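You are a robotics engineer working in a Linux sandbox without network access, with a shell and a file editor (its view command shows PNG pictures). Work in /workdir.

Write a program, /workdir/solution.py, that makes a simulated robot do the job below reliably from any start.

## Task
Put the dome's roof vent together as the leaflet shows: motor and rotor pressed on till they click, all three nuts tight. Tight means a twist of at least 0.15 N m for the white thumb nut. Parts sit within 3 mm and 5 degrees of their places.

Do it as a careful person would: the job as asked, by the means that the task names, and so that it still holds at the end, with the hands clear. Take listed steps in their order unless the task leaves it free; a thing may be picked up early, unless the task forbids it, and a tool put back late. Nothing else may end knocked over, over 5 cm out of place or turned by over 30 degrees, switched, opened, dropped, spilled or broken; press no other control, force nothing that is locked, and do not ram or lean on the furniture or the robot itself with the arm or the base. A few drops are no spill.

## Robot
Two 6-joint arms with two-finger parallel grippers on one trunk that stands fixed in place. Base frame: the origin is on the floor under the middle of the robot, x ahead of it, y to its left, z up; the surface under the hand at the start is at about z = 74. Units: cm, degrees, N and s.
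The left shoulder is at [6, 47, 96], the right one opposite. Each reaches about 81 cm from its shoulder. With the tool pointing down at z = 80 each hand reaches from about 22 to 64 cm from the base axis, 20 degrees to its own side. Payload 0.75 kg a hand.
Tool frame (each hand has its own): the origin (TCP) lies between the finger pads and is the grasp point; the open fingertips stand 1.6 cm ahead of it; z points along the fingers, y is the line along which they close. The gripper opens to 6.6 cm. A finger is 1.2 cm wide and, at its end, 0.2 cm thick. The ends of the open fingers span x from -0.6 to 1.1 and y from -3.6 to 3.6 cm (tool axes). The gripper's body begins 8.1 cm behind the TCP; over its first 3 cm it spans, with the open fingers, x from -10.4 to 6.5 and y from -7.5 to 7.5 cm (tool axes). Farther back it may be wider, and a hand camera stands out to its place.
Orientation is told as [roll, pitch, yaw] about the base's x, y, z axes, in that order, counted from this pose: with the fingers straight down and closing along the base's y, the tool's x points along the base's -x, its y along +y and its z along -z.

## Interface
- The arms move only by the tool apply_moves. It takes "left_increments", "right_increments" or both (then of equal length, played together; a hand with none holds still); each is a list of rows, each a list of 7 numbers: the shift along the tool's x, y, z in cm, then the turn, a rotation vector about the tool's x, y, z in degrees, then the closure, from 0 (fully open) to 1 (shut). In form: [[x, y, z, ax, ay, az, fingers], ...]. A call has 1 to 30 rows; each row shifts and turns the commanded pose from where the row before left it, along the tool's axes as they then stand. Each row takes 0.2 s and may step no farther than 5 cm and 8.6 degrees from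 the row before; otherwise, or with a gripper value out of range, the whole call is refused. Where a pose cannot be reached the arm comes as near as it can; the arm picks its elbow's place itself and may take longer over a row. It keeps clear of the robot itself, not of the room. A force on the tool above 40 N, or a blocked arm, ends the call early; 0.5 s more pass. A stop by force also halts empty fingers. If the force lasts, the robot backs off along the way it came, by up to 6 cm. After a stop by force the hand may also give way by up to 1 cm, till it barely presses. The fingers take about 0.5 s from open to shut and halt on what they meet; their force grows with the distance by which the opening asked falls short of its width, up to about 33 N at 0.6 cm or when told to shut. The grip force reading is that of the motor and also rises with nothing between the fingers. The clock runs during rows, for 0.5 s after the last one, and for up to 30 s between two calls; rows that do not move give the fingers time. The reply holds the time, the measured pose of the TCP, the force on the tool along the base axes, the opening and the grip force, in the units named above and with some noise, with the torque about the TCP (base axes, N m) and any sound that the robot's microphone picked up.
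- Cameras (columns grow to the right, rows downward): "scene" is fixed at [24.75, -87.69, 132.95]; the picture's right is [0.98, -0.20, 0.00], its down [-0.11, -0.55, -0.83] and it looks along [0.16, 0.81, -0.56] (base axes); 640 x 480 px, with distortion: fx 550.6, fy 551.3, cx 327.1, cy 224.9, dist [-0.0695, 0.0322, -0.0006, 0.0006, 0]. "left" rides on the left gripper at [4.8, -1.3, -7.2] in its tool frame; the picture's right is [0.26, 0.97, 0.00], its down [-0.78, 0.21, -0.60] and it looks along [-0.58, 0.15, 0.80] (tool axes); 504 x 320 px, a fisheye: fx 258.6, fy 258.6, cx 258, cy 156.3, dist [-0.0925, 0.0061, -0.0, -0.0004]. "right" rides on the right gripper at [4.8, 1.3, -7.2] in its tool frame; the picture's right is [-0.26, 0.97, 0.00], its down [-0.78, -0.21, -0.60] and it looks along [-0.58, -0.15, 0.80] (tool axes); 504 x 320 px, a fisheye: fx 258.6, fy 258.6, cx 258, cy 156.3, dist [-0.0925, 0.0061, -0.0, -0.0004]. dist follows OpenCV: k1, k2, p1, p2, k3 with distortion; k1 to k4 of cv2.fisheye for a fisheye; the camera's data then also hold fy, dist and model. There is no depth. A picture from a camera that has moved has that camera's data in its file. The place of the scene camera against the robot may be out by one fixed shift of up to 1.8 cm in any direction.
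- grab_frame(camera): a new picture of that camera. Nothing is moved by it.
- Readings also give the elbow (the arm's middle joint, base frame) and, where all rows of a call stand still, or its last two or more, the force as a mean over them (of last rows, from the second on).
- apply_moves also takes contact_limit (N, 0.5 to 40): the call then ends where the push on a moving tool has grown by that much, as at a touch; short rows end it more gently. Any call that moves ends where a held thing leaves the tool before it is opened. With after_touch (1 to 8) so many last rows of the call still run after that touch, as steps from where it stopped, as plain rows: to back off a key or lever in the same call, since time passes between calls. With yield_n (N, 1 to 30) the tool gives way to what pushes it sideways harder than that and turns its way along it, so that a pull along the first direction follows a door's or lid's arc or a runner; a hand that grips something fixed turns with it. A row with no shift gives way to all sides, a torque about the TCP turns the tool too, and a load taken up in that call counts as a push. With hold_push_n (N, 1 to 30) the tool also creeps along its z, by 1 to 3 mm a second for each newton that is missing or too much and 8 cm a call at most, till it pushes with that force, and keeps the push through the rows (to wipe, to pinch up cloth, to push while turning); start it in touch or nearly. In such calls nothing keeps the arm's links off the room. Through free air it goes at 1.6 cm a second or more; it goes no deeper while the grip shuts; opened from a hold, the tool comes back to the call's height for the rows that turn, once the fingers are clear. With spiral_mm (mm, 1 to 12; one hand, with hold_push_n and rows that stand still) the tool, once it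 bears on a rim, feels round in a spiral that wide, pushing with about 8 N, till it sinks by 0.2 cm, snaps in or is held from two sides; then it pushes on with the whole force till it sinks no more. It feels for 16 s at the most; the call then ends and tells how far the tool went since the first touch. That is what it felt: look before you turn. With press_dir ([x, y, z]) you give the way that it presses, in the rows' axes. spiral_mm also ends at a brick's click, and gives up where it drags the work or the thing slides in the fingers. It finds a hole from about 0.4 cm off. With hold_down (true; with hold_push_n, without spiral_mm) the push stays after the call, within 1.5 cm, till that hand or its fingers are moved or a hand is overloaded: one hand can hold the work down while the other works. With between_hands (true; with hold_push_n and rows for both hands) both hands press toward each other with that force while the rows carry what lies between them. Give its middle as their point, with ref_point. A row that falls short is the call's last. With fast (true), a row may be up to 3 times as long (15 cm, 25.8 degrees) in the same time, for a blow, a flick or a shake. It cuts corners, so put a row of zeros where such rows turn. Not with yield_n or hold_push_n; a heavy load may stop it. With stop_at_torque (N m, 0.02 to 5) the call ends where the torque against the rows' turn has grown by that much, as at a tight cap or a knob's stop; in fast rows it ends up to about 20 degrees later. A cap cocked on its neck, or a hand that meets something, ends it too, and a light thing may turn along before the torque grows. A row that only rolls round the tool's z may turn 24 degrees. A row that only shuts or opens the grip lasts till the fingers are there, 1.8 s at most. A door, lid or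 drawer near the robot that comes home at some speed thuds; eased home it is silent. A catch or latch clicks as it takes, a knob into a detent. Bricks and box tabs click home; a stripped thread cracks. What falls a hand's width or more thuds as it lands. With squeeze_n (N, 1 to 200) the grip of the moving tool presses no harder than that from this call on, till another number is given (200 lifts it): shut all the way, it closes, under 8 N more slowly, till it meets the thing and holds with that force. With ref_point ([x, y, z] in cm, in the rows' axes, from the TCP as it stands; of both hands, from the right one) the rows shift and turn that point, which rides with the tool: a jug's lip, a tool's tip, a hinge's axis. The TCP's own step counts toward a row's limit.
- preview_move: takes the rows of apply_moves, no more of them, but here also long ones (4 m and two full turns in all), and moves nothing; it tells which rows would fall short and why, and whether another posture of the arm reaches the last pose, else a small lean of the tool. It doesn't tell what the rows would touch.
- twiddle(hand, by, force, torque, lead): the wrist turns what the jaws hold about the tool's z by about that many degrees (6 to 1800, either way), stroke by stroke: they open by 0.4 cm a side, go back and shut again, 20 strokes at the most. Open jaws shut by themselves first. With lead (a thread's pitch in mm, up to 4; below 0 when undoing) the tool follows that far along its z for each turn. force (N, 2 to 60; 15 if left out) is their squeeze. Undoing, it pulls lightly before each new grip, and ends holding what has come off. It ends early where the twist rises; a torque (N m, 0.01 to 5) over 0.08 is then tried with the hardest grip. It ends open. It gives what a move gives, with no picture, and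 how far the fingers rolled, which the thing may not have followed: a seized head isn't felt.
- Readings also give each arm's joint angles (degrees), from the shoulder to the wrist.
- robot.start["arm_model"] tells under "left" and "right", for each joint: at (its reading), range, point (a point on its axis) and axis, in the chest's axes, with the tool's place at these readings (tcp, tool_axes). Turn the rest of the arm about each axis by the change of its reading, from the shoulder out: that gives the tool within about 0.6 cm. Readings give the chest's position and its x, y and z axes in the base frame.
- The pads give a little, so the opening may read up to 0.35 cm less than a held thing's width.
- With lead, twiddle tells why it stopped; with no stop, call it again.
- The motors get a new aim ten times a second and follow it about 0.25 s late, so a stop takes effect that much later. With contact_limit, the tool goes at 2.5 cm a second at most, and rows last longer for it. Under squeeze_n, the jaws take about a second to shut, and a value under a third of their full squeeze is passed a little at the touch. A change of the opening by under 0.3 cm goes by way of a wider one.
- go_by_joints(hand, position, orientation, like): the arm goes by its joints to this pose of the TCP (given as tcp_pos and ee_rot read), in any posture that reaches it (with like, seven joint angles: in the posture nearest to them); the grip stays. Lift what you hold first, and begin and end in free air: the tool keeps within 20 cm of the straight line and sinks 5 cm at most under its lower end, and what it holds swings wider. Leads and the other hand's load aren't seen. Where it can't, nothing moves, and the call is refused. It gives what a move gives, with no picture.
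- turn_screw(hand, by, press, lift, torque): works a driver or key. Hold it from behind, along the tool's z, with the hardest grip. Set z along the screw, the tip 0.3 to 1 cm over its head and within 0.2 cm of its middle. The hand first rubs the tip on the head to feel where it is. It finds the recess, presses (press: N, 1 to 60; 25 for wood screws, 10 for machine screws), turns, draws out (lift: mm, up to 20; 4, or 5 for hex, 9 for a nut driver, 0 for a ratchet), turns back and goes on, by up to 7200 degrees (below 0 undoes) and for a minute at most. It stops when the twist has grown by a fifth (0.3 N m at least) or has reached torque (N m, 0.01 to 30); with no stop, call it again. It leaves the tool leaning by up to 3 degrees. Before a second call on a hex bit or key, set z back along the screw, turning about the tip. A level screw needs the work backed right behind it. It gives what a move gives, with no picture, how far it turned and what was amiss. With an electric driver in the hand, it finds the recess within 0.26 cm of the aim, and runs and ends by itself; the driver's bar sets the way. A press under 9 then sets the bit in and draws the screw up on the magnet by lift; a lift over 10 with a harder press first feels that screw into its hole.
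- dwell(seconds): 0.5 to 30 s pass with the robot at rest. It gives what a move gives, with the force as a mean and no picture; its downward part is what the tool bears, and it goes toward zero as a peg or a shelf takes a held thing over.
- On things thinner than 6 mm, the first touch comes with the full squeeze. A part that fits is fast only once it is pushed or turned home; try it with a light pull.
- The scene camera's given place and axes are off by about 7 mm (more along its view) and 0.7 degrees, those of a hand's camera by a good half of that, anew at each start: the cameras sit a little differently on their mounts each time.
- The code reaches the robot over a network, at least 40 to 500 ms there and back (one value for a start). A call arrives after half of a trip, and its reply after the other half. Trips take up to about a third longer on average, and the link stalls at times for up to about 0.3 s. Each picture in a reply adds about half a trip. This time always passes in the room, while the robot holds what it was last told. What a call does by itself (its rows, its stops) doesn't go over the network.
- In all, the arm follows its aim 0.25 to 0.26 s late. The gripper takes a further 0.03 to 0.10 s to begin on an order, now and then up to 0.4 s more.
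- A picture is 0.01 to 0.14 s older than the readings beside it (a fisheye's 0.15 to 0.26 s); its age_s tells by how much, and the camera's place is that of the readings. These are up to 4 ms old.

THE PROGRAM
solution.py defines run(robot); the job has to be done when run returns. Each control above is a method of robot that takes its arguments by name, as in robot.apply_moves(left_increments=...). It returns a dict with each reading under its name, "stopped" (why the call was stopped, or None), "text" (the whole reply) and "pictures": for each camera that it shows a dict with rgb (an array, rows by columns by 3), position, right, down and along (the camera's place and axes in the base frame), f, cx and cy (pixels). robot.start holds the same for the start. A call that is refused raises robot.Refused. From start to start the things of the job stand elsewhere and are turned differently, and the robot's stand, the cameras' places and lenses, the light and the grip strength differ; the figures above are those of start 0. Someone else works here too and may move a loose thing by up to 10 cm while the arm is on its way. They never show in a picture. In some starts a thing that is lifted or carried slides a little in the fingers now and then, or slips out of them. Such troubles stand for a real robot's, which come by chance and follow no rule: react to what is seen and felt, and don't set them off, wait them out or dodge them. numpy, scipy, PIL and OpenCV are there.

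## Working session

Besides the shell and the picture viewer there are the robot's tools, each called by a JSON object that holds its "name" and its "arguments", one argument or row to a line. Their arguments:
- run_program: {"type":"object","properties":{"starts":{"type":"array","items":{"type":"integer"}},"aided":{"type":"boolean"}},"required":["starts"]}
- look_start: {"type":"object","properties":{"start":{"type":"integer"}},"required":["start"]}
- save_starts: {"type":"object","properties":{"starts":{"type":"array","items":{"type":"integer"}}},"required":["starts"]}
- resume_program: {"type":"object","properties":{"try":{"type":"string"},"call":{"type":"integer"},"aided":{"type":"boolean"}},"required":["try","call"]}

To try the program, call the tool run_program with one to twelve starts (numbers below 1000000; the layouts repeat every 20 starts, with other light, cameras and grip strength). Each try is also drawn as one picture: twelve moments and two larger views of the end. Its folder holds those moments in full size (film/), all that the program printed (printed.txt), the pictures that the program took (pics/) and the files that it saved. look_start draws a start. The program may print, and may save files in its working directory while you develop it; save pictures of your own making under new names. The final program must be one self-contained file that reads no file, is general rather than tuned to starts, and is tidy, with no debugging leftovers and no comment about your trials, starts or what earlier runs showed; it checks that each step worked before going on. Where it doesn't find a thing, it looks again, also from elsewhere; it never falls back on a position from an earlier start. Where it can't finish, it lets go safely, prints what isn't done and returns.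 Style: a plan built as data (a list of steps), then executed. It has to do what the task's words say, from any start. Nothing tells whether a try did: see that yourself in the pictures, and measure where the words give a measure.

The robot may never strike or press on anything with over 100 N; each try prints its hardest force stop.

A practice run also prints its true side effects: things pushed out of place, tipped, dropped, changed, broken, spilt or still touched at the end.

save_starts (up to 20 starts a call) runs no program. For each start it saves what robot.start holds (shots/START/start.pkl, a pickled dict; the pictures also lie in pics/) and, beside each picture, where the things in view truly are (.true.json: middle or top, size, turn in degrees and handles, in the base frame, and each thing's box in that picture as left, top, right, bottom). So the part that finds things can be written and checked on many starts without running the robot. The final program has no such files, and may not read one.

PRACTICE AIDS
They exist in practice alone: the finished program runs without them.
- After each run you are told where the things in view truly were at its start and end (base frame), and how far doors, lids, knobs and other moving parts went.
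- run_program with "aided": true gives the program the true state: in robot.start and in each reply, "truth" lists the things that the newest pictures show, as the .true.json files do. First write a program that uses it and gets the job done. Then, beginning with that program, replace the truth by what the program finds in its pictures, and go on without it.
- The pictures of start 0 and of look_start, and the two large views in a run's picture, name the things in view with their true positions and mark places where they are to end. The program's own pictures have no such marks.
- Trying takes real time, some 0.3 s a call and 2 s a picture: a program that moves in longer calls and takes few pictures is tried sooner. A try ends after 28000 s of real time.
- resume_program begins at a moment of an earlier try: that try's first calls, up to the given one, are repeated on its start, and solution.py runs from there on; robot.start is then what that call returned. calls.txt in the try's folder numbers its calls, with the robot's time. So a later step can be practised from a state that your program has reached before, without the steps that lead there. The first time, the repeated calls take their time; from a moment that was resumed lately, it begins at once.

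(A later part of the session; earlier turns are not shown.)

```bash
cd /workdir && cat src/d_parts.py
```

```text
# ---------------------------------------------------------------- the parts (cm, origin under the middle)

FLANGE_TOP, CUP_FLOOR, CUP_TOP, LEDGE, RIM_TOP, POST_TOP, STUD_TOP = 0.7, 0.8, 1.7, 3.4, 4.2, 6.24, 7.5
MOTOR_TOP, SHAFT_TOP, HUB_TOP, SCREEN_TOP, PLATE_TOP, KNOB_TOP, NUT_TOP = 2.43, 3.5, 1.93, 2.73, 0.38, 2.02, 1.65
BLADE_END, BLADE_WIDTH = (4.0, 0, 0.5), 3.15
STUDS = [6.8 * heading(angle) for angle in (0, 120, 240)]


def housing_shape():
    shape = Shape().ring(8.21, FLANGE_TOP, 1, count=96, name="flange").ring(5.61, LEDGE, 1, side=1)
    shape.ring(4.757, RIM_TOP, -1, count=72).ring(5.057, RIM_TOP, 1, count=72)
    shape.ring(2.018, CUP_TOP, 1, count=36, name="cup").ring(1.56, CUP_TOP, -1, side=-1, count=24)
    shape.solid(4.79, 5.03, 0, RIM_TOP).solid(4.8, 5.6, LEDGE - 0.3, LEDGE)
    shape.solid(1.68, 1.95, 0, CUP_TOP).solid(4.8, 8.2, 0, FLANGE_TOP)
    for stud in STUDS:
        shape.wall(0.703, 1.2, POST_TOP - 0.5, at=stud, count=10, name="post")
        shape.ring(0.66, POST_TOP, 1, at=stud, count=14, name="post")
        shape.solid(0, 0.68, 0, POST_TOP, stud).solid(0, 0.25, 0, STUD_TOP, stud)
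        for side in (1, -1):
            offset = 0.31 * side * np.cross(UP, unit(stud)) + 0.67 * UP
            shape.line(2.3 * unit(stud) + offset, 4.4 * unit(stud) + offset, -side, name="spoke")
    return shape


def motor_shape():
    shape = Shape().ring(1.49, MOTOR_TOP, name="top").ring(1.535, 0, side=1, count=24, foot=True)
    shape.ring(1.6, 2.02, side=1, name="band").ring(1.6, 1.235, side=1, name="band")
    return shape.wall(1.6, 0.4, 2.0).solid(0, 1.45, 0, MOTOR_TOP).solid(0, 0.17, 0, SHAFT_TOP)


def rotor_shape():
    shape = Shape().ring(1.187, HUB_TOP, count=32, name="hub").solid(0, 1.15, 0, HUB_TOP)
    for angle in range(0, 360, 72):
        root_low, tip_low, tip_high, root_high = np.array(
            [[2, -1.19, 0.19], [4.067, -1.666, 0.18], [4.067, 1.666, 0.87], [2, 1.19, 0.84]]) @ turn([0, 0, angle]).T
        shape.line(root_low, tip_low).line(tip_low, tip_high, count=7).line(tip_high, root_high)
    return shape


def screen_shape():
    inner, outer, foot = 5.18, 5.557, 0.06
    shape = Shape().ring(outer, SCREEN_TOP, count=96).ring(inner, SCREEN_TOP, count=96)
    shape.ring(outer, foot, -1, side=1, count=96).ring(inner, foot, 1, side=-1, count=96)
    return shape.solid(inner, outer, foot, SCREEN_TOP)


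def hood_shape():
    shape = Shape().ring(8.215, PLATE_TOP, 1, count=96, name="plate").ring(2.08, KNOB_TOP, -1)
    shape.solid(0, 2.66, 0, KNOB_TOP).solid(0, 8.2, 0, PLATE_TOP)
    for angle in range(0, 360, 30):
        for radius, half, shade, count in ((5.475, 1.1, -1, 4), (3.03, 0.5, 1, 2)):
            middle, across = radius * heading(angle) + 0.435 * UP, half * heading(angle + 90)
            shape.line(middle - across, middle + across, shade, count)
        for side in (1, -1):
            along, offset = heading(angle + 15), 0.1 * side * heading(angle + 105) + 0.435 * UP
            shape.line(3.4 * along + offset, 5.4 * along + offset, -side, count=3)
    for stud in STUDS:
        shape.ring(0.33, PLATE_TOP, -1, at=stud, count=12, name="hole")
    return shape


def nut_shape():
    shape = Shape().ring(1.258, NUT_TOP).ring(0.319, NUT_TOP, -1, count=16, name="hole")
    shape.ring(1.25, 0.64, side=1, count=32, foot=True).wall(1.29, 0.8, 1.55, count=4).solid(0, 1.25, 0.64, NUT_TOP)
    shape.ring(0.82, 0, side=1, count=28, name="stem", foot=True).ring(0.319, 0, -1, count=16, name="hole")
    return shape.wall(0.84, 0.05, 0.58, count=4, name="stem").solid(0, 0.82, 0, 0.7)


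@dataclass(eq=False)
class Part:
    """A kind of part: its looks, how it is held and where it goes on the housing."""
    name: str
    shape: Shape
    radius: float
    height: float
    mark: tuple            # the ring by which it is spotted: radius, z, blur, colour weights, sidedness, contrast
    paint: tuple           # a ring on which its colour stands out: radius, z, colour weights, contrast
    leans: tuple           # the angles from upright at which it may come to rest
    least: float           # the lowest score of a fit that counts as seeing it
    period: float = 0.0    # the turn after which it looks the same, 0 if it is round
    opening: float = 6.6   # of the fingers as they come down on it
    width: float = 0.0     # of the fingers when they hold it
    hold: tuple = (0, 0, 0)  # where the fingers grip it: ahead of, left of and above its origin
    most_tilt: float = 0.0  # of the hand that fits it
    entry: float = 0.0     # height at which it first meets what it goes on
    seat: float = 0.0      # height at which it belongs
    snaps: bool = False    # whether it clicks into its seat
    ledges: tuple = (0,)   # the heights at which it may come to rest if it falls on the vent
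    cover: Shape = None    # what it hides of other things, if that is more than its shape does

    def __post_init__(self):
        self.cover = self.cover or self.shape

    @property
    def small(self):
        return self.radius < 2

    @property
    def rim(self):
        return [self.radius * heading(angle) for angle in range(0, 360, 20)]

    def middle(self, place):
        return apply(place, self.height / 2 * UP)

    def spread(self, shift, angle):
        """The likely error of its pose, for a fit."""
        return [shift, shift, shift, angle, angle, 2 * angle if self.period else 0.1]


LIGHT, ORANGE = np.ones(3) / 3, np.array([1.0, 0.0, -1.0])
HOUSING = Part("housing", housing_shape(), 8.2, 8.3, (8.2, 0.7, 0.2, LIGHT, 1, 0.03), (7.5, 0.7, LIGHT, 0.2),
               leans=(0,), least=0.56, period=120)
MOTOR = Part("motor", motor_shape(), 1.6, SHAFT_TOP, (1.5, 2.4, 0.12, LIGHT, 2, 0.015), (1.6, 1.63, -ORANGE, 0.2),
             leans=(0, 30, 60, 90, 120, 150), least=0.6,
             opening=5.5, width=3.06, hold=(0.0, 0, 1.8), most_tilt=10, entry=CUP_TOP, seat=CUP_FLOOR,
             snaps=True, ledges=(0, 1.2))
ROTOR = Part("rotor", rotor_shape(), 4.4, HUB_TOP, (4.2, 0.5, 0.9, ORANGE, 1, 0.15), (3.0, 0.5, ORANGE, 0.6),
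             leans=(0, 15, 30, 45), least=0.6, period=72,
             opening=5.0, width=2.24, hold=(0.0, 0, 1.5), most_tilt=10, entry=CUP_FLOOR + SHAFT_TOP, seat=3.3,
             snaps=True, ledges=(0, 2, 4.3), cover=Shape().solid(0, 4.3, 0.2, 0.8).solid(0, 1.2, 0, HUB_TOP))
SCREEN = Part("screen", screen_shape(), 5.6, SCREEN_TOP, (5.4, 1.4, 0.3, LIGHT, 2, 0.03), (5.37, 2.6, -LIGHT, 0.1),
              leans=(0, 10, 20, 30, 45), least=0.64,
              opening=3.0, width=0.32, hold=(0.0, -5.37, 1.9), most_tilt=12, entry=RIM_TOP, seat=LEDGE, ledges=(0, 2, 4.3))
HOOD = Part("hood", hood_shape(), 8.2, KNOB_TOP, (5.5, 0.44, 0.3, -ORANGE, 1, 0.05), (4.3, 0.44, -ORANGE, 0.25),
            leans=(0, 12, 25), least=0.55, period=120,
            opening=6.6, width=5.25, hold=(0.0, 0, 1.3), most_tilt=42, entry=STUD_TOP, seat=POST_TOP, ledges=(1.5, 4, 7.5))
NUT = Part("nut", nut_shape(), 1.3, NUT_TOP, (1.26, 1.65, 0.12, LIGHT, 1, 0.03), (0.9, 1.2, LIGHT, 0.1),
           leans=(0, 30, 60, 90, 120, 150, 180), least=0.72,
           opening=4.5, width=2.33, hold=(-0.1, 0, 1.1), most_tilt=2, entry=STUD_TOP, seat=POST_TOP + PLATE_TOP, ledges=(0, 6.6))

WITH_MOTOR = HOUSING.shape.carrying(MOTOR.shape, MOTOR.seat * UP)
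WITH_ROTOR = HOUSING.shape.carrying(ROTOR.cover, ROTOR.seat * UP)
WITH_SCREEN = WITH_ROTOR.carrying(SCREEN.shape, SCREEN.seat * UP)
WITH_HOOD = WITH_SCREEN.carrying(HOOD.shape, HOOD.seat * UP)


# ---------------------------------------------------------------- finding parts

TABLE = 74.0
CELL = 0.2
CLEAR = 0.87  # a score that leaves no doubt
SCATTER = np.vstack([np.zeros(6), np.random.default_rng(0).normal(size=(63, 6))])
BENCH = np.stack(np.meshgrid(np.arange(18, 68, CELL), np.arange(-54, 26, CELL), [TABLE]), -1)[:, :, 0]
WORKTOP = (BENCH[..., 0] < 60) & (BENCH[..., 1] > -48)  # the part of it in front of the leaflet and the other things


def hints(picture, part, lift, count):
    """The spots on the bench, or lift above it, where the picture looks most like the part's ring."""
    radius, z, blur, tint, sidedness, faint = part.mark
    pixels = picture.project(apply(inverse(picture.camera), BENCH + (lift + z) * UP))
    flat = cv2.GaussianBlur(np.log(sample(picture.smooth, pixels) + 25) @ tint, (0, 0), blur / CELL)
    along_y, along_x = np.gradient(flat * blur / CELL)
    slope = along_x + 1j * along_y
    field = (slope / np.hypot(np.abs(slope), faint)) ** sidedness * picture.shows(pixels)
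    steps = CELL * np.arange(-int(1.5 * radius / CELL), int(1.5 * radius / CELL) + 1)
    inward = -steps - 1j * steps[:, None]
    ring = np.exp(-0.5 * ((np.abs(inward) - radius) / (0.08 + 0.025 * radius)) ** 2)
    kernel = ring * np.exp(1j * sidedness * np.angle(inward)) / ring.sum()
    score = sum(cv2.filter2D(half(field), -1, half(kernel), borderType=cv2.BORDER_CONSTANT) for half in (np.real, np.imag))
    score, spots = score * WORKTOP, []
    while len(spots) < count and score.max() > 0.25:
        spots.append(BENCH[np.unravel_index(score.argmax(), score.shape)])
        score[norm(BENCH - spots[-1]) < max(2.0, 0.5 * radius)] = 0
    return [spot + lift * UP for spot in spots]


def best(fits):
    """The best of some fits; holes count extra, as they alone tell the hood's like-looking turns apart."""
    return max(fits, key=lambda fit: fit.score + 0.3 * fit.share("hole"))


def spun(place, period):
    """A pose turned in small steps through all the ways that look different."""
    return [place @ pose(rotation=turn([0, 0, yaw])) for yaw in np.arange(-period / 2, period / 2, 5)] or [place]


def track(sight, guess, spread, reach, reaches=(6, 4, 3, 2, 2), tries=1):
    """The best fit within reach pixels of a guess; while that is poor, more starts are tried all over the spread."""
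    fits = []
    for draw in SCATTER[:tries] * spread:
        start = guess @ pose(draw[:3], turn(draw[3:]))
        fits += [Fit([sight], place, spread, reaches, guess) for place in (start, sweep(sight, start, reach)[1])]
        if best(fits).score > CLEAR:
            break
    return best(fits)


def recognise(sight, spot, period):
    """The best fit of an upright shape near a spot, whichever way it is turned."""
    eye = sight.camera[:3, 3]

    def centred(place, reach):
        score, place = sweep(sight, place, reach)
        ray = place[:3, 3] - eye
        return score, shifted(place, ray * (spot[2] - place[2, 3]) / min(ray[2], -1))
    _, middle = centred(pose(spot), 12)
    if period:
        turned = (centred(place, 4) for place in spun(pose(spot), period) + spun(middle, period))
        starts = [place for _, place in sorted(turned, key=lambda found: -found[0])[:8]]
    else:
        starts = [pose(spot), middle] + [shifted(middle, 0.011 * norm(spot - eye) * heading(way)) for way in range(0, 360, 60)]
    return best(Fit([sight], start, [2, 2, 0.3, 0.7, 0.7, 10 if period else 0.1]) for start in starts)


def tinges(sight, place, radius, z, angles=range(0, 360, 15)):
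    """The colours, as logarithms, round a ring about a part's axis."""
    points = apply(inverse(sight.camera) @ place, [radius * heading(angle) + z * UP for angle in angles])
    return np.log(sample(sight.picture.smooth, sight.picture.project(points)) + 25)


def shows_shaft(sight, place):
    """Whether a dark shaft stands out from the top of a motor supposed to be at a place."""
    shaft = np.concatenate([tinges(sight, place, 0.1, z) for z in np.linspace(MOTOR_TOP, SHAFT_TOP, 4)[:-1]])
    return np.max((tinges(sight, place, 1.05, MOTOR_TOP).mean(0) - shaft) @ LIGHT) > 0.25


def way_up(sight, part, fit):
    """The pose of a fitted part; a rotor, whose blades look alike from both sides, is upside down if it shows its bore."""
    over = fit.place @ pose(1.05 * UP, turn([180, 0, 0]))
    bore = np.max((tinges(sight, over, 0.8, 0).mean(0) - tinges(sight, over, 0.15, 0)) @ LIGHT) > 0.3
    return over if part is ROTOR and bore and fit.share("hub") < 0.45 else fit.place


def upturned(part, place):
    return part is ROTOR and lean_of(place) > 90


def span(part, place):
    """The width of the fingers when they hold a part that lay at a place."""
    return BLADE_WIDTH if upturned(part, place) else part.width


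def convincing(sight, part, fit):
    """Whether a fit shows the part itself and not something like it."""
    def tinge(radius, z):
        return np.median(tinges(sight, fit.place, radius, z), 0)
    eye = apply(inverse(fit.place), sight.camera[:3, 3])
    if fit.score < part.least or norm(eye) > 52 or fit.count < min(0.5 * sight.shape.outline(eye)[-1].sum(), 70):
        return False
    if part is MOTOR:
        top = tinges(sight, fit.place, 1.05, MOTOR_TOP)
        band = tinges(sight, fit.place, 1.6, 1.63, bearing(eye) + np.linspace(-35, 35, 9))
        plain = np.abs(top - np.roll(top, 2, 0)).mean()
        blue = np.median((tinge(2.6, 0) - band) @ ORANGE) > 0.25 and np.median((top.mean(0) - band) @ ORANGE) > 0.2
        return abs(top.mean(0) @ ORANGE) < 0.4 and (plain < 0.2 if blue else plain < 0.11 and fit.share("top") > 0.6)
    if part is ROTOR:
        return (tinge(0.7, HUB_TOP) - tinge(5.5, 0)) @ ORANGE > 0.15
    if part is SCREEN:
        wall = tinge(5.37, SCREEN_TOP / 2)
        return (tinge(7.5, 0) - wall) @ LIGHT > 0.03 and (tinge(3.3, 0) - wall) @ LIGHT > -0.1
    if part is NUT:
        return fit.share("hole") > 0.6 and (tinge(0.8, NUT_TOP) - tinge(0, NUT_TOP)) @ LIGHT > 0.12
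    return True


def sightings(picture, part, near=()):
    """Fits of all parts of a kind that stand upright in a picture, the clearest first."""
    sight, found = Sight(picture, part.shape), []
    fits = [recognise(sight, spot, part.period) for spot in [*near, *hints(picture, part, 0, 10 if part.small else 3)]]
    if part.radius > 5:
        fits = [track(sight, fit.place, part.spread(0.5, 2), 8, tries=8) for fit in fits if fit.score > 0.45]
    for fit in sorted(fits, key=lambda fit: -fit.score):
        if convincing(sight, part, fit) and all(apart(fit.place, other.place) > 2 for other in found):
            found.append(fit)
    return found if part is NUT else found[:1]


def rummage(sight, part, middle):
    """Fits of a part that lies any way up with its middle near a point: the best one for each way that it may lean."""
    starts, foot, found = [], pose(-part.height / 2 * UP), []
    for lean in part.leans:
        ways = max(round(np.sin(np.radians(lean)) * (15 if part.small else 24)), 1)
        for way in np.arange(ways) * 360 / ways:
            starts += [sweep(sight, place @ foot, 20) for place in spun(pose(middle, turn(lean * heading(way))), part.period)]
    starts.sort(key=lambda start: -start[0])
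    fits = [Fit([sight], start, part.spread(0.4 if part.small else 1.5, 10), (8, 6, 4, 3, 2, 2)) for _, start in starts[:30]]
    while fits:
        found.append(best(fits))
        fits = [fit for fit in fits if lean_of(inverse(found[-1].place) @ fit.place) > 20]
    return found


def agreed(sights, part, place):
    """The fit of a part to several pictures at once, all of whose cameras but the last may be out by some millimetres."""
    for reach in (16, 4, 2):
        places = [track(sight, place, part.spread(0.4, 0.02), reach).place for sight in sights]
        moved = [Sight(sight.picture, sight.shape, shifted(sight.camera, gap(places[-1], seen)[:3]), sight.covers)
                 for sight, seen in zip(sights, places)]
        fit = Fit(moved, places[-1], part.spread(0.5, 10))
        place = fit.place
    return fit


def painted(sight, part, place):
    """How much of its colour a part shows at a place, at whatever lean: 1 or more where that leaves no doubt."""
    radius, z, tint, contrast = part.paint
    ground = np.log(np.median(sight.picture.smooth[sight.picture.usable > 0], 0) + 25)
    return np.quantile((tinges(sight, place, radius, z) - ground) @ tint, 0.8) / contrast


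def leads(sights, part, lifts):
    """The poses in which a fallen part may lie, on the bench or lifted off it by so much, the likeliest first."""
    fits, places = [], []
    for sight in sights:
        for spot in (spot for lift in lifts for spot in hints(sight.picture, part, lift, 8 if part.small else 2)):
            if norm(spot - sight.camera[:3, 3]) < 38:
                fit = rummage(sight, part, part.middle(pose(spot)))[0]
                fits += [fit] * bool(fit.score > 0.85 * part.least and fit.count > 40 and painted(sight, part, fit.place) > 0.4)
    for fit in sorted(fits, key=lambda fit: -fit.score):
        places += [fit.place] * all(norm(part.middle(fit.place) - part.middle(other)) > 2 for other in places)
    return places


def lying(sights, part, middle):
    """The pose of a part that lies any way up near a point, from pictures taken from several sides; or None."""
    fit = best(agreed(sights, part, fit.place) for sight in sights for fit in rummage(sight, part, middle)[:4])
    coloured = max(painted(sight, part, fit.place) for sight in sights) > 1
    return way_up(sights[-1], part, fit) if coloured and fit.score > min(part.least, 0.61) and fit.count > 150 else None
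```

```bash
cd /workdir && cat src/e_hand.py; cat src/a_geometry.py
```

```text
# ---------------------------------------------------------------- the hands

FULL_WIDTH = 6.6
FINGER_TIP = 1.6
FROM_TIPS = pose([-0.37, 0, -FINGER_TIP])  # the tool as seen from the middle of the fingertips
WRIST_LENGTH = 20.0
ARM_REACH = 58.0
TILTS = (-35, 50)  # between which the gripper's body stays above its fingertips
STIFFNESS = 15.0  # N for each cm by which the tool is told to go below what it rests on
USUAL_LAG = np.array([[-0.2, -1.7, -0.45, -0.3, -0.35, -0.3], [0.2, 0.2, 0.55, 0.3, 0.3, 0.3]])
FINGER_HULLS = [  # x, distance outward from the pad, z
    [(-0.12, 0, 1.6), (0.86, 0, 1.6), (0.86, 0.22, 1.6), (-1.3, 0.32, -1.7), (1.51, 0.32, -1.7), (1.51, 1.65, -1.7)],
    [(-1.3, 0.32, -1.7), (1.51, 0.32, -1.7), (1.51, 1.65, -1.7), (-2.3, 0.6, -4.4), (2.05, 0.6, -4.4), (2.05, 2.8, -4.4)],
    [(-2.3, 0.6, -4.4), (2.5, 0.65, -4.4), (2.52, 2.8, -4.25), (3.0, 0.7, -5.3), (3.0, 2.9, -5.3),
     (-2.9, 0.6, -7.0), (2.0, 0.6, -7.5), (2.0, 4.0, -7.0), (-2.9, 4.0, -7.0)],
]
GRIPPER_BODY = [(x, y, -8.1) for x in (-10.4, -6, 6.5) for y in (-2.5, 2.5)] + [(x, y, -8.1) for x in (-3, 3) for y in (-7.5, 7.5)]


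class Trouble(Exception):
    """Something did not go as it should have."""


def fingers_shape(width):
    shape = Shape()
    for side in (1, -1):
        back_root, back_tip, tip_back, tip_front, front_tip, front_root = (
            (x, side * (width / 2 + y), z) for x, y, z in (
                (-2.2, 0.57, -4.17), (-0.18, 0.012, 1.43), (0.1, 0, FINGER_TIP), (0.7, 0, FINGER_TIP),
                (0.89, 0.29, 1.43), (1.505, 1.64, -1.67)))
        shape.line(back_root, back_tip, side, 16).line(tip_back, tip_front, side, 6).line(front_tip, front_root, side, 16)
    return shape


def finger_hulls(width):
    """The corners, in the tool's frame, of the convex pieces of both fingers."""
    return [(np.array(hull) + [0, width / 2, 0]) * [1, side, 1] for hull in FINGER_HULLS for side in (1, -1)]


def filled(corners, count):
    """Points along all lines between some corners."""
    return (corners + np.linspace(0, 1, count)[:, None, None, None] * (corners[:, None] - corners)).reshape(-1, 3)


class Arm:
    """The kinematics of one arm."""

    def __init__(self, model, chest):
        self.live = [index for index, (low, high) in enumerate(model["range"]) if high > low]
        self.rest = np.array(model["at"])[self.live]
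        self.points = apply(chest, np.array(model["point"])[self.live])
        self.axes = unit(np.array(model["axis"])[self.live] @ chest[:3, :3].T)
        self.home = chest @ pose(model["tcp"], Rotation.from_matrix(np.array(model["tool_axes"]).T).as_matrix())
        self.shoulder = self.points[1]

    def forward(self, joints):
        """The tool's pose and its change per degree of each joint."""
        frame, axes, points = np.eye(4), [], []
        rotations = Rotation.from_rotvec(self.axes * np.radians(joints - self.rest)[:, None]).as_matrix()
        for axis, point, rotation in zip(self.axes, self.points, rotations):
            axes.append(frame[:3, :3] @ axis)
            points.append(apply(frame, point))
            frame = frame @ pose(point - rotation @ point, rotation)
        frame = frame @ self.home
        return frame, np.hstack([np.radians(np.cross(axes, frame[:3, 3] - np.array(points))), axes]).T

    def solve(self, target, joints):
        for _ in range(60):
            frame, jacobian = self.forward(joints)
            step = np.linalg.solve(jacobian.T @ jacobian + 1e-5 * np.eye(6), jacobian.T @ gap(target, frame))
            joints = joints + step * min(1, 10 / max(np.abs(step).max(), 1e-9))
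            if np.abs(step).max() < 1e-3:
                break
        return joints


class Hand:
    """One arm with its gripper and camera.

    Its joints truly stand at their readings plus `bias`, and friction leaves each behind its
    command by `lag[0]` when it turns one way and by `lag[1]` the other way. Both are learnt on the go.
    `load` is the part in its fingers and `grasp` the pose of that part in the tool's frame;
    `caught` tells that the load is held by something else as well, and `adrift` that the commanded
    pose is known only roughly, as it is after a stop. `pair` lists both hands.
    """

    def __init__(self, robot, side, pair):
        start = robot.start
        self.robot, self.side, self.pair = robot, side, pair
        pair.append(self)
        self.arm = Arm(start["arm_model"][side], pose(start["chest position"], np.array(start["chest axes"]).T))
        self.bias, self.bias_spread = np.zeros(6), np.diag([0.5, 1.0, 1.0, 2.0, 2.0, 0.5]) ** 2
        self.lag, self.adrift = USUAL_LAG, False
        self.load, self.grasp, self.caught, self.clicks = None, np.eye(4), False, 0
        self.read(start)
        self.command = self.arm.forward(self.joints)[0]
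        self.opening = self.width
        picture = Picture(start["pictures"][side])
        self.mount = self.given_mount = inverse(self.command) @ picture.camera
        self.calibrated = self.calibrate(picture)

    def read(self, reply):
        """Notes the readings of a reply."""
        axes = Rotation.from_euler("xyz", reply[self.side + "_ee_rot"], degrees=True).as_matrix() @ FINGERS_DOWN
        self.angles = list(reply[self.side + "_joint angles"])
        self.joints = self.arm.solve(pose(reply[self.side + "_tcp_pos"], axes), np.array(self.angles)[self.arm.live])
        self.width = reply[self.side + "_width"]
        self.force = np.array(reply[self.side + "_ft_force"])
        self.twist = -float(np.array(reply[self.side + "_torque"]) @ axes[:, 2])

    @property
    def tool(self):
        return self.arm.forward(self.joints + self.bias)[0]

    @property
    def tilt(self):
        """By how much the fingers are raised when their load stands upright."""
        return bearing(-self.grasp[[2, 0], 2])

    def facing(self, place):
        """The direction in which the arm points when it reaches for a place."""
        return bearing(place[:3, 3] - self.arm.shoulder)

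    def overreach(self, tool):
        """By how much a pose, or one a little above it, lies beyond the arm's easy reach."""
        wrist = apply(tool, [0, 0, -WRIST_LENGTH]) - self.arm.shoulder
        return max(norm(wrist) - ARM_REACH, norm(wrist + 6 * UP) - ARM_REACH, 16 - norm(wrist))

    def reaches(self, tool):
        return self.overreach(tool) < 0

    def manages(self, tool):
        """Whether the arm gets to a pose with its wrist well bent and clear of its stops."""
        if not self.reaches(tool):
            return False
        forearm, wrist, roll = self.arm.solve(tool, self.arm.rest)[3:]
        return abs(forearm) < 80 and 20 < wrist < 118 and abs(roll) < 130

    def bulk(self, width):
        """Points, in the tool's frame, that bound the gripper and its load from below."""
        points = [GRIPPER_BODY, *finger_hulls(width)]
        if self.load:
            points.append(apply(self.grasp, self.load.rim))
        return np.concatenate(points)

    # seeing

    def look(self):
        """A new picture from the hand's camera, with the fingers masked."""
        picture = Picture(self.call("grab_frame", camera=self.side)["pictures"][self.side])
        self.joints = self.arm.solve(picture.camera @ inverse(self.given_mount), self.joints)
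        if not self.calibrated and not self.load:
            self.calibrated = self.calibrate(picture)
        picture.camera = self.tool @ self.mount
        self.mask_fingers(picture)
        return picture

    def mask_fingers(self, picture):
        mask = np.zeros_like(picture.usable)
        for corners in finger_hulls(self.width):
            pixels = picture.project(apply(inverse(self.mount), filled(corners, 5)))
            cv2.fillConvexPoly(mask, cv2.convexHull(np.round(pixels).astype(np.int32)), 1)
        picture.usable[cv2.dilate(mask, np.ones((7, 7), np.uint8)) > 0] = 0

    def calibrate(self, picture):
        """Finds how the camera sits on its mount from the outlines of the empty fingers."""
        sight = Sight(picture, fingers_shape(self.width), self.mount)
        starts = [sweep(sight, pose(depth * self.mount[:3, 2]), 24) for depth in np.arange(-1.2, 1.3, 0.3)]
        fits = [Fit([sight], start, [0.4, 0.4, 0.4, 0.3, 0.3, 0.3], expected=np.eye(4))
                for _, start in sorted(starts, key=lambda found: -found[0])[:3]]
        best = max(fits, key=lambda fit: fit.score)
        if best.score > 0.75:
            self.mount = inverse(best.place) @ self.mount
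        return best.score > 0.75

    def level(self, place):
        """Corrects the bias so that a thing seen at place stands flat on the table; gives its new pose."""
        tool, jacobian = self.arm.forward(self.joints + self.bias)
        jacobian[:3] += np.radians(np.cross(jacobian[3:].T, place[:3, 3] - tool[:3, 3])).T
        miss = np.append(TABLE - place[2, 3], gap(upright(place), place)[3:5])
        slopes, spread = jacobian[2:5], self.bias_spread + np.diag([0, 0.1, 0.15, 0.4, 0.4, 0]) ** 2
        gain = spread @ slopes.T @ np.linalg.inv(slopes @ spread @ slopes.T + np.diag([0.1, 0.3, 0.3]) ** 2)
        self.bias, self.bias_spread = self.bias + gain @ miss, spread - gain @ slopes @ spread
        return self.tool @ inverse(tool) @ place

    # moving

    def call(self, control, **arguments):
        """Runs one of the robot's controls and notes what it read and heard; a stop relaxes both arms."""
        reply = getattr(self.robot, control)(**arguments)
        heard = str(reply.get("heard"))
        self.clicks += ("snap" in heard or "click" in heard) - ("pop" in heard)
        for hand in self.pair:
            if hand.side + "_tcp_pos" in reply:
                hand.read(reply)
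            if reply.get("stopped"):
                hand.command, hand.adrift = hand.arm.forward(hand.joints)[0], True
        return reply

    def anchor(self):
        """Gives the arm its commanded pose outright, so that this is known exactly again."""
        position = self.command[:3, 3].tolist()
        orientation = Rotation.from_matrix(self.command[:3, :3] @ FINGERS_DOWN).as_euler("xyz", degrees=True).tolist()
        with suppress(self.robot.Refused):
            reply = self.call("go_by_joints", hand=self.side, position=position, orientation=orientation, like=self.angles)
            self.adrift = bool(reply["stopped"])

    def play(self, steps, **options):
        """Plays steps of the tool as rows; gives the reason if they were cut short."""
        closure = float(np.clip(1 - self.opening / FULL_WIDTH, 0, 1))
        rows = [np.round([*step[:3, 3], *turn_of(step), closure], 5).tolist() for step in steps]
        for first in range(0, len(rows), 30):
            try:
                reply = self.call("apply_moves", **{self.side + "_increments": rows[first:first + 30]}, **options)
            except self.robot.Refused as refusal:
                reply = {"stopped": str(refusal)}
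            reason = reply["stopped"] or next((key for key in reply if "out of reach" in key), None)
            if reason:
                self.command, self.adrift = self.arm.forward(self.joints)[0], True
                return reason
        return None

    def send(self, commands, **options):
        """Takes the commanded pose through a list of poses."""
        steps = [inverse(before) @ after for before, after in zip([self.command] + commands, commands)]
        self.command = commands[-1]
        reason = self.play(steps, **options)
        if self.load and (self.width < 0.4 * self.load.width or "left the tool" in str(reason)):
            lost, self.load = self.load, None
            raise Trouble(f"the {lost.name} left the fingers")
        if "left the tool" in str(reason):
            self.send(between(self.command, commands[0], 4.8, 8.4) + commands[1:])
        elif reason:
            raise Trouble(f"the {self.side} hand was stopped ({reason})")

    def follow(self, path, free=True):
        """Takes the joints along a path, commanding each ahead of its friction."""
        commands = [self.command]
        for before, after in zip([self.joints] + path, path):
            forward = np.clip((after - before) * len(path) / 0.1 + 0.5, 0, 1)
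            command = self.arm.forward(after + self.lag[0] + forward * (self.lag[1] - self.lag[0]))[0]
            commands += between(commands[-1], command, 4.8, 8.4)
        self.send(commands[1:])
        if free and self.force[2] > 22:
            raise Trouble(f"the {self.side} hand came down on something")
        if free:
            short = np.clip(path[-1] - self.joints, -1, 1)
            learnt = self.lag + short * (0.1 + 0.2 * np.array([1 - forward, forward]))
            self.lag = np.sort(np.clip(learnt, USUAL_LAG - 1.5, USUAL_LAG + 1.5), 0)

    def move(self, *targets, step=3.5, free=True):
        """Goes in straight lines through the targets, at step cm a row."""
        frames, path = [self.tool], [self.joints]
        for target in targets:
            frames += between(frames[-1], target, step, 7.5)
        for frame in frames[1:]:
            path.append(self.arm.solve(frame, path[-1] + self.bias) - self.bias)
        self.follow(path[1:], free)

    def miss(self, target):
        """How far the tool is from a pose, as the shift and turn of its load."""
        point = pose(self.grasp[:3, 3] if self.load else FINGER_TIP * UP)
        return gap(target @ point, self.tool @ point)

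    def trim(self, target, rise=0.0, free=True):
        """Takes up a small sideways miss with the wrist, which sticks less, while the arm only rises or sinks."""
        joints = self.arm.solve(shifted(self.tool, rise * UP), self.joints + self.bias)
        weights = np.array([1, 1, 0.1])
        slopes, miss = self.arm.forward(joints)[1][[0, 1, 5], 3:] * weights[:, None], self.miss(target)[[0, 1, 5]] * weights
        wrist = np.append(np.zeros(3), np.linalg.solve(slopes.T @ slopes + 0.002 * np.eye(3), 0.9 * slopes.T @ miss))
        self.follow(list(np.linspace(self.joints, joints - self.bias, int(abs(rise) / 0.2) + 2)[1:] + wrist), free)

    def settle(self, target, within, height=0.15):
        """Goes to a pose, and again until the readings agree with it."""
        for _ in range(6):
            miss = self.miss(target)
            if abs(miss[2]) > height or norm(miss[:2]) > max(0.3, within) or norm(miss[3:]) > 1.2:
                self.move(target, step=1.5)
            elif norm(miss[:2]) > within:
                self.trim(target)
            else:
                return

    def bear(self, force):
        """Pushes down with about this force."""
        self.move(shifted(self.tool, -force / STIFFNESS * UP), step=0.25, free=False)

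    def roll(self, angle, rate=23.5, **options):
        """Rolls the tool about the axis of its load, or its own; tells whether it got all the way."""
        pivot = np.append(self.grasp[:2, 3], 0) if self.load else np.zeros(3)
        count = int(abs(angle) / min(rate, max(13 / max(norm(pivot), 0.1), 8.4))) + 1
        self.command = self.command @ pose(pivot, turn([0, 0, angle])) @ pose(-pivot)
        return not self.play([pose(rotation=turn([0, 0, angle / count]))] * count, ref_point=pivot.tolist(), **options)

    def grip(self, width):
        """Opens or shuts the fingers to a width."""
        self.opening, self.load, self.caught = width, None, False
        self.send([self.command])


from contextlib import suppress
from dataclasses import dataclass, replace
from itertools import chain

import cv2
import numpy as np
from scipy.spatial.transform import Rotation

UP = np.array([0.0, 0.0, 1.0])
FINGERS_DOWN = np.diag([-1.0, 1.0, -1.0])


# ---------------------------------------------------------------- geometry

def turn(vector):
    """Rotation matrix of a rotation vector in degrees."""
    return Rotation.from_rotvec(np.radians(np.asarray(vector, float))).as_matrix()


def turn_of(matrix):
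    """Rotation vector, in degrees, of a rotation matrix."""
    return Rotation.from_matrix(matrix[:3, :3]).as_rotvec(degrees=True)


def pose(position=(0, 0, 0), rotation=None):
    result = np.eye(4)
    result[:3, 3] = position
    if rotation is not None:
        result[:3, :3] = rotation
    return result


def inverse(frame):
    return pose(-frame[:3, :3].T @ frame[:3, 3], frame[:3, :3].T)


def apply(frame, points):
    return np.asarray(points, float) @ frame[:3, :3].T + frame[:3, 3]


def norm(vectors):
    return np.linalg.norm(vectors, axis=-1)


def unit(vectors):
    return vectors / np.maximum(norm(vectors), 1e-9)[..., None]


def wrap(angle, period=360.0):
    return (angle + period / 2) % period - period / 2


def bearing(vector):
    return float(np.degrees(np.arctan2(vector[1], vector[0])))


def heading(angle):
    return np.array([np.cos(np.radians(angle)), np.sin(np.radians(angle)), 0.0])


def swing(source, target):
    """The shortest rotation that takes one unit vector to another."""
    axis = np.cross(source, target)
    return turn(unit(axis) * np.degrees(np.arctan2(norm(axis), source @ target)))


def lean_of(frame):
    """Angle between a frame's z axis and the z axis it is given in."""
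    return float(np.degrees(np.arccos(np.clip(frame[2, 2], -1, 1))))


def apart(frame, other):
    """Distance between two frames as seen from above."""
    return float(norm(frame[:2, 3] - other[:2, 3]))


def gap(target, frame):
    """Shift (cm) and turn (degrees) from a frame to a target, along the base's axes."""
    return np.concatenate([target[:3, 3] - frame[:3, 3], turn_of(target[:3, :3] @ frame[:3, :3].T)])


def shifted(frame, shift, spin=(0, 0, 0)):
    """The frame moved along, and turned about, the base's axes."""
    return pose(frame[:3, 3] + shift, turn(spin) @ frame[:3, :3])


def between(frame, target, step, angle):
    """Poses on the straight way to a target, at most step cm and angle degrees apart."""
    way = gap(target, frame)
    count = int(max(norm(way[:3]) / step, norm(way[3:]) / angle)) + 1
    return [shifted(frame, *np.split(way * index / count, 2)) for index in range(1, count + 1)]


def upright(frame):
    """The frame turned by the least angle that makes its z axis point up."""
    return pose(frame[:3, 3], swing(frame[:3, 2], UP) @ frame[:3, :3])


def steadied(frame):
    """The frame set upright if it leans by no more than a measuring error."""
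    return upright(frame) if lean_of(frame) < 5 else frame


def hand_axes(yaw, tilt=0.0):
    """Tool axes with the fingers down, raised by tilt towards the direction yaw."""
    return turn([0, 0, yaw]) @ turn([0, -tilt, 0]) @ FINGERS_DOWN
```

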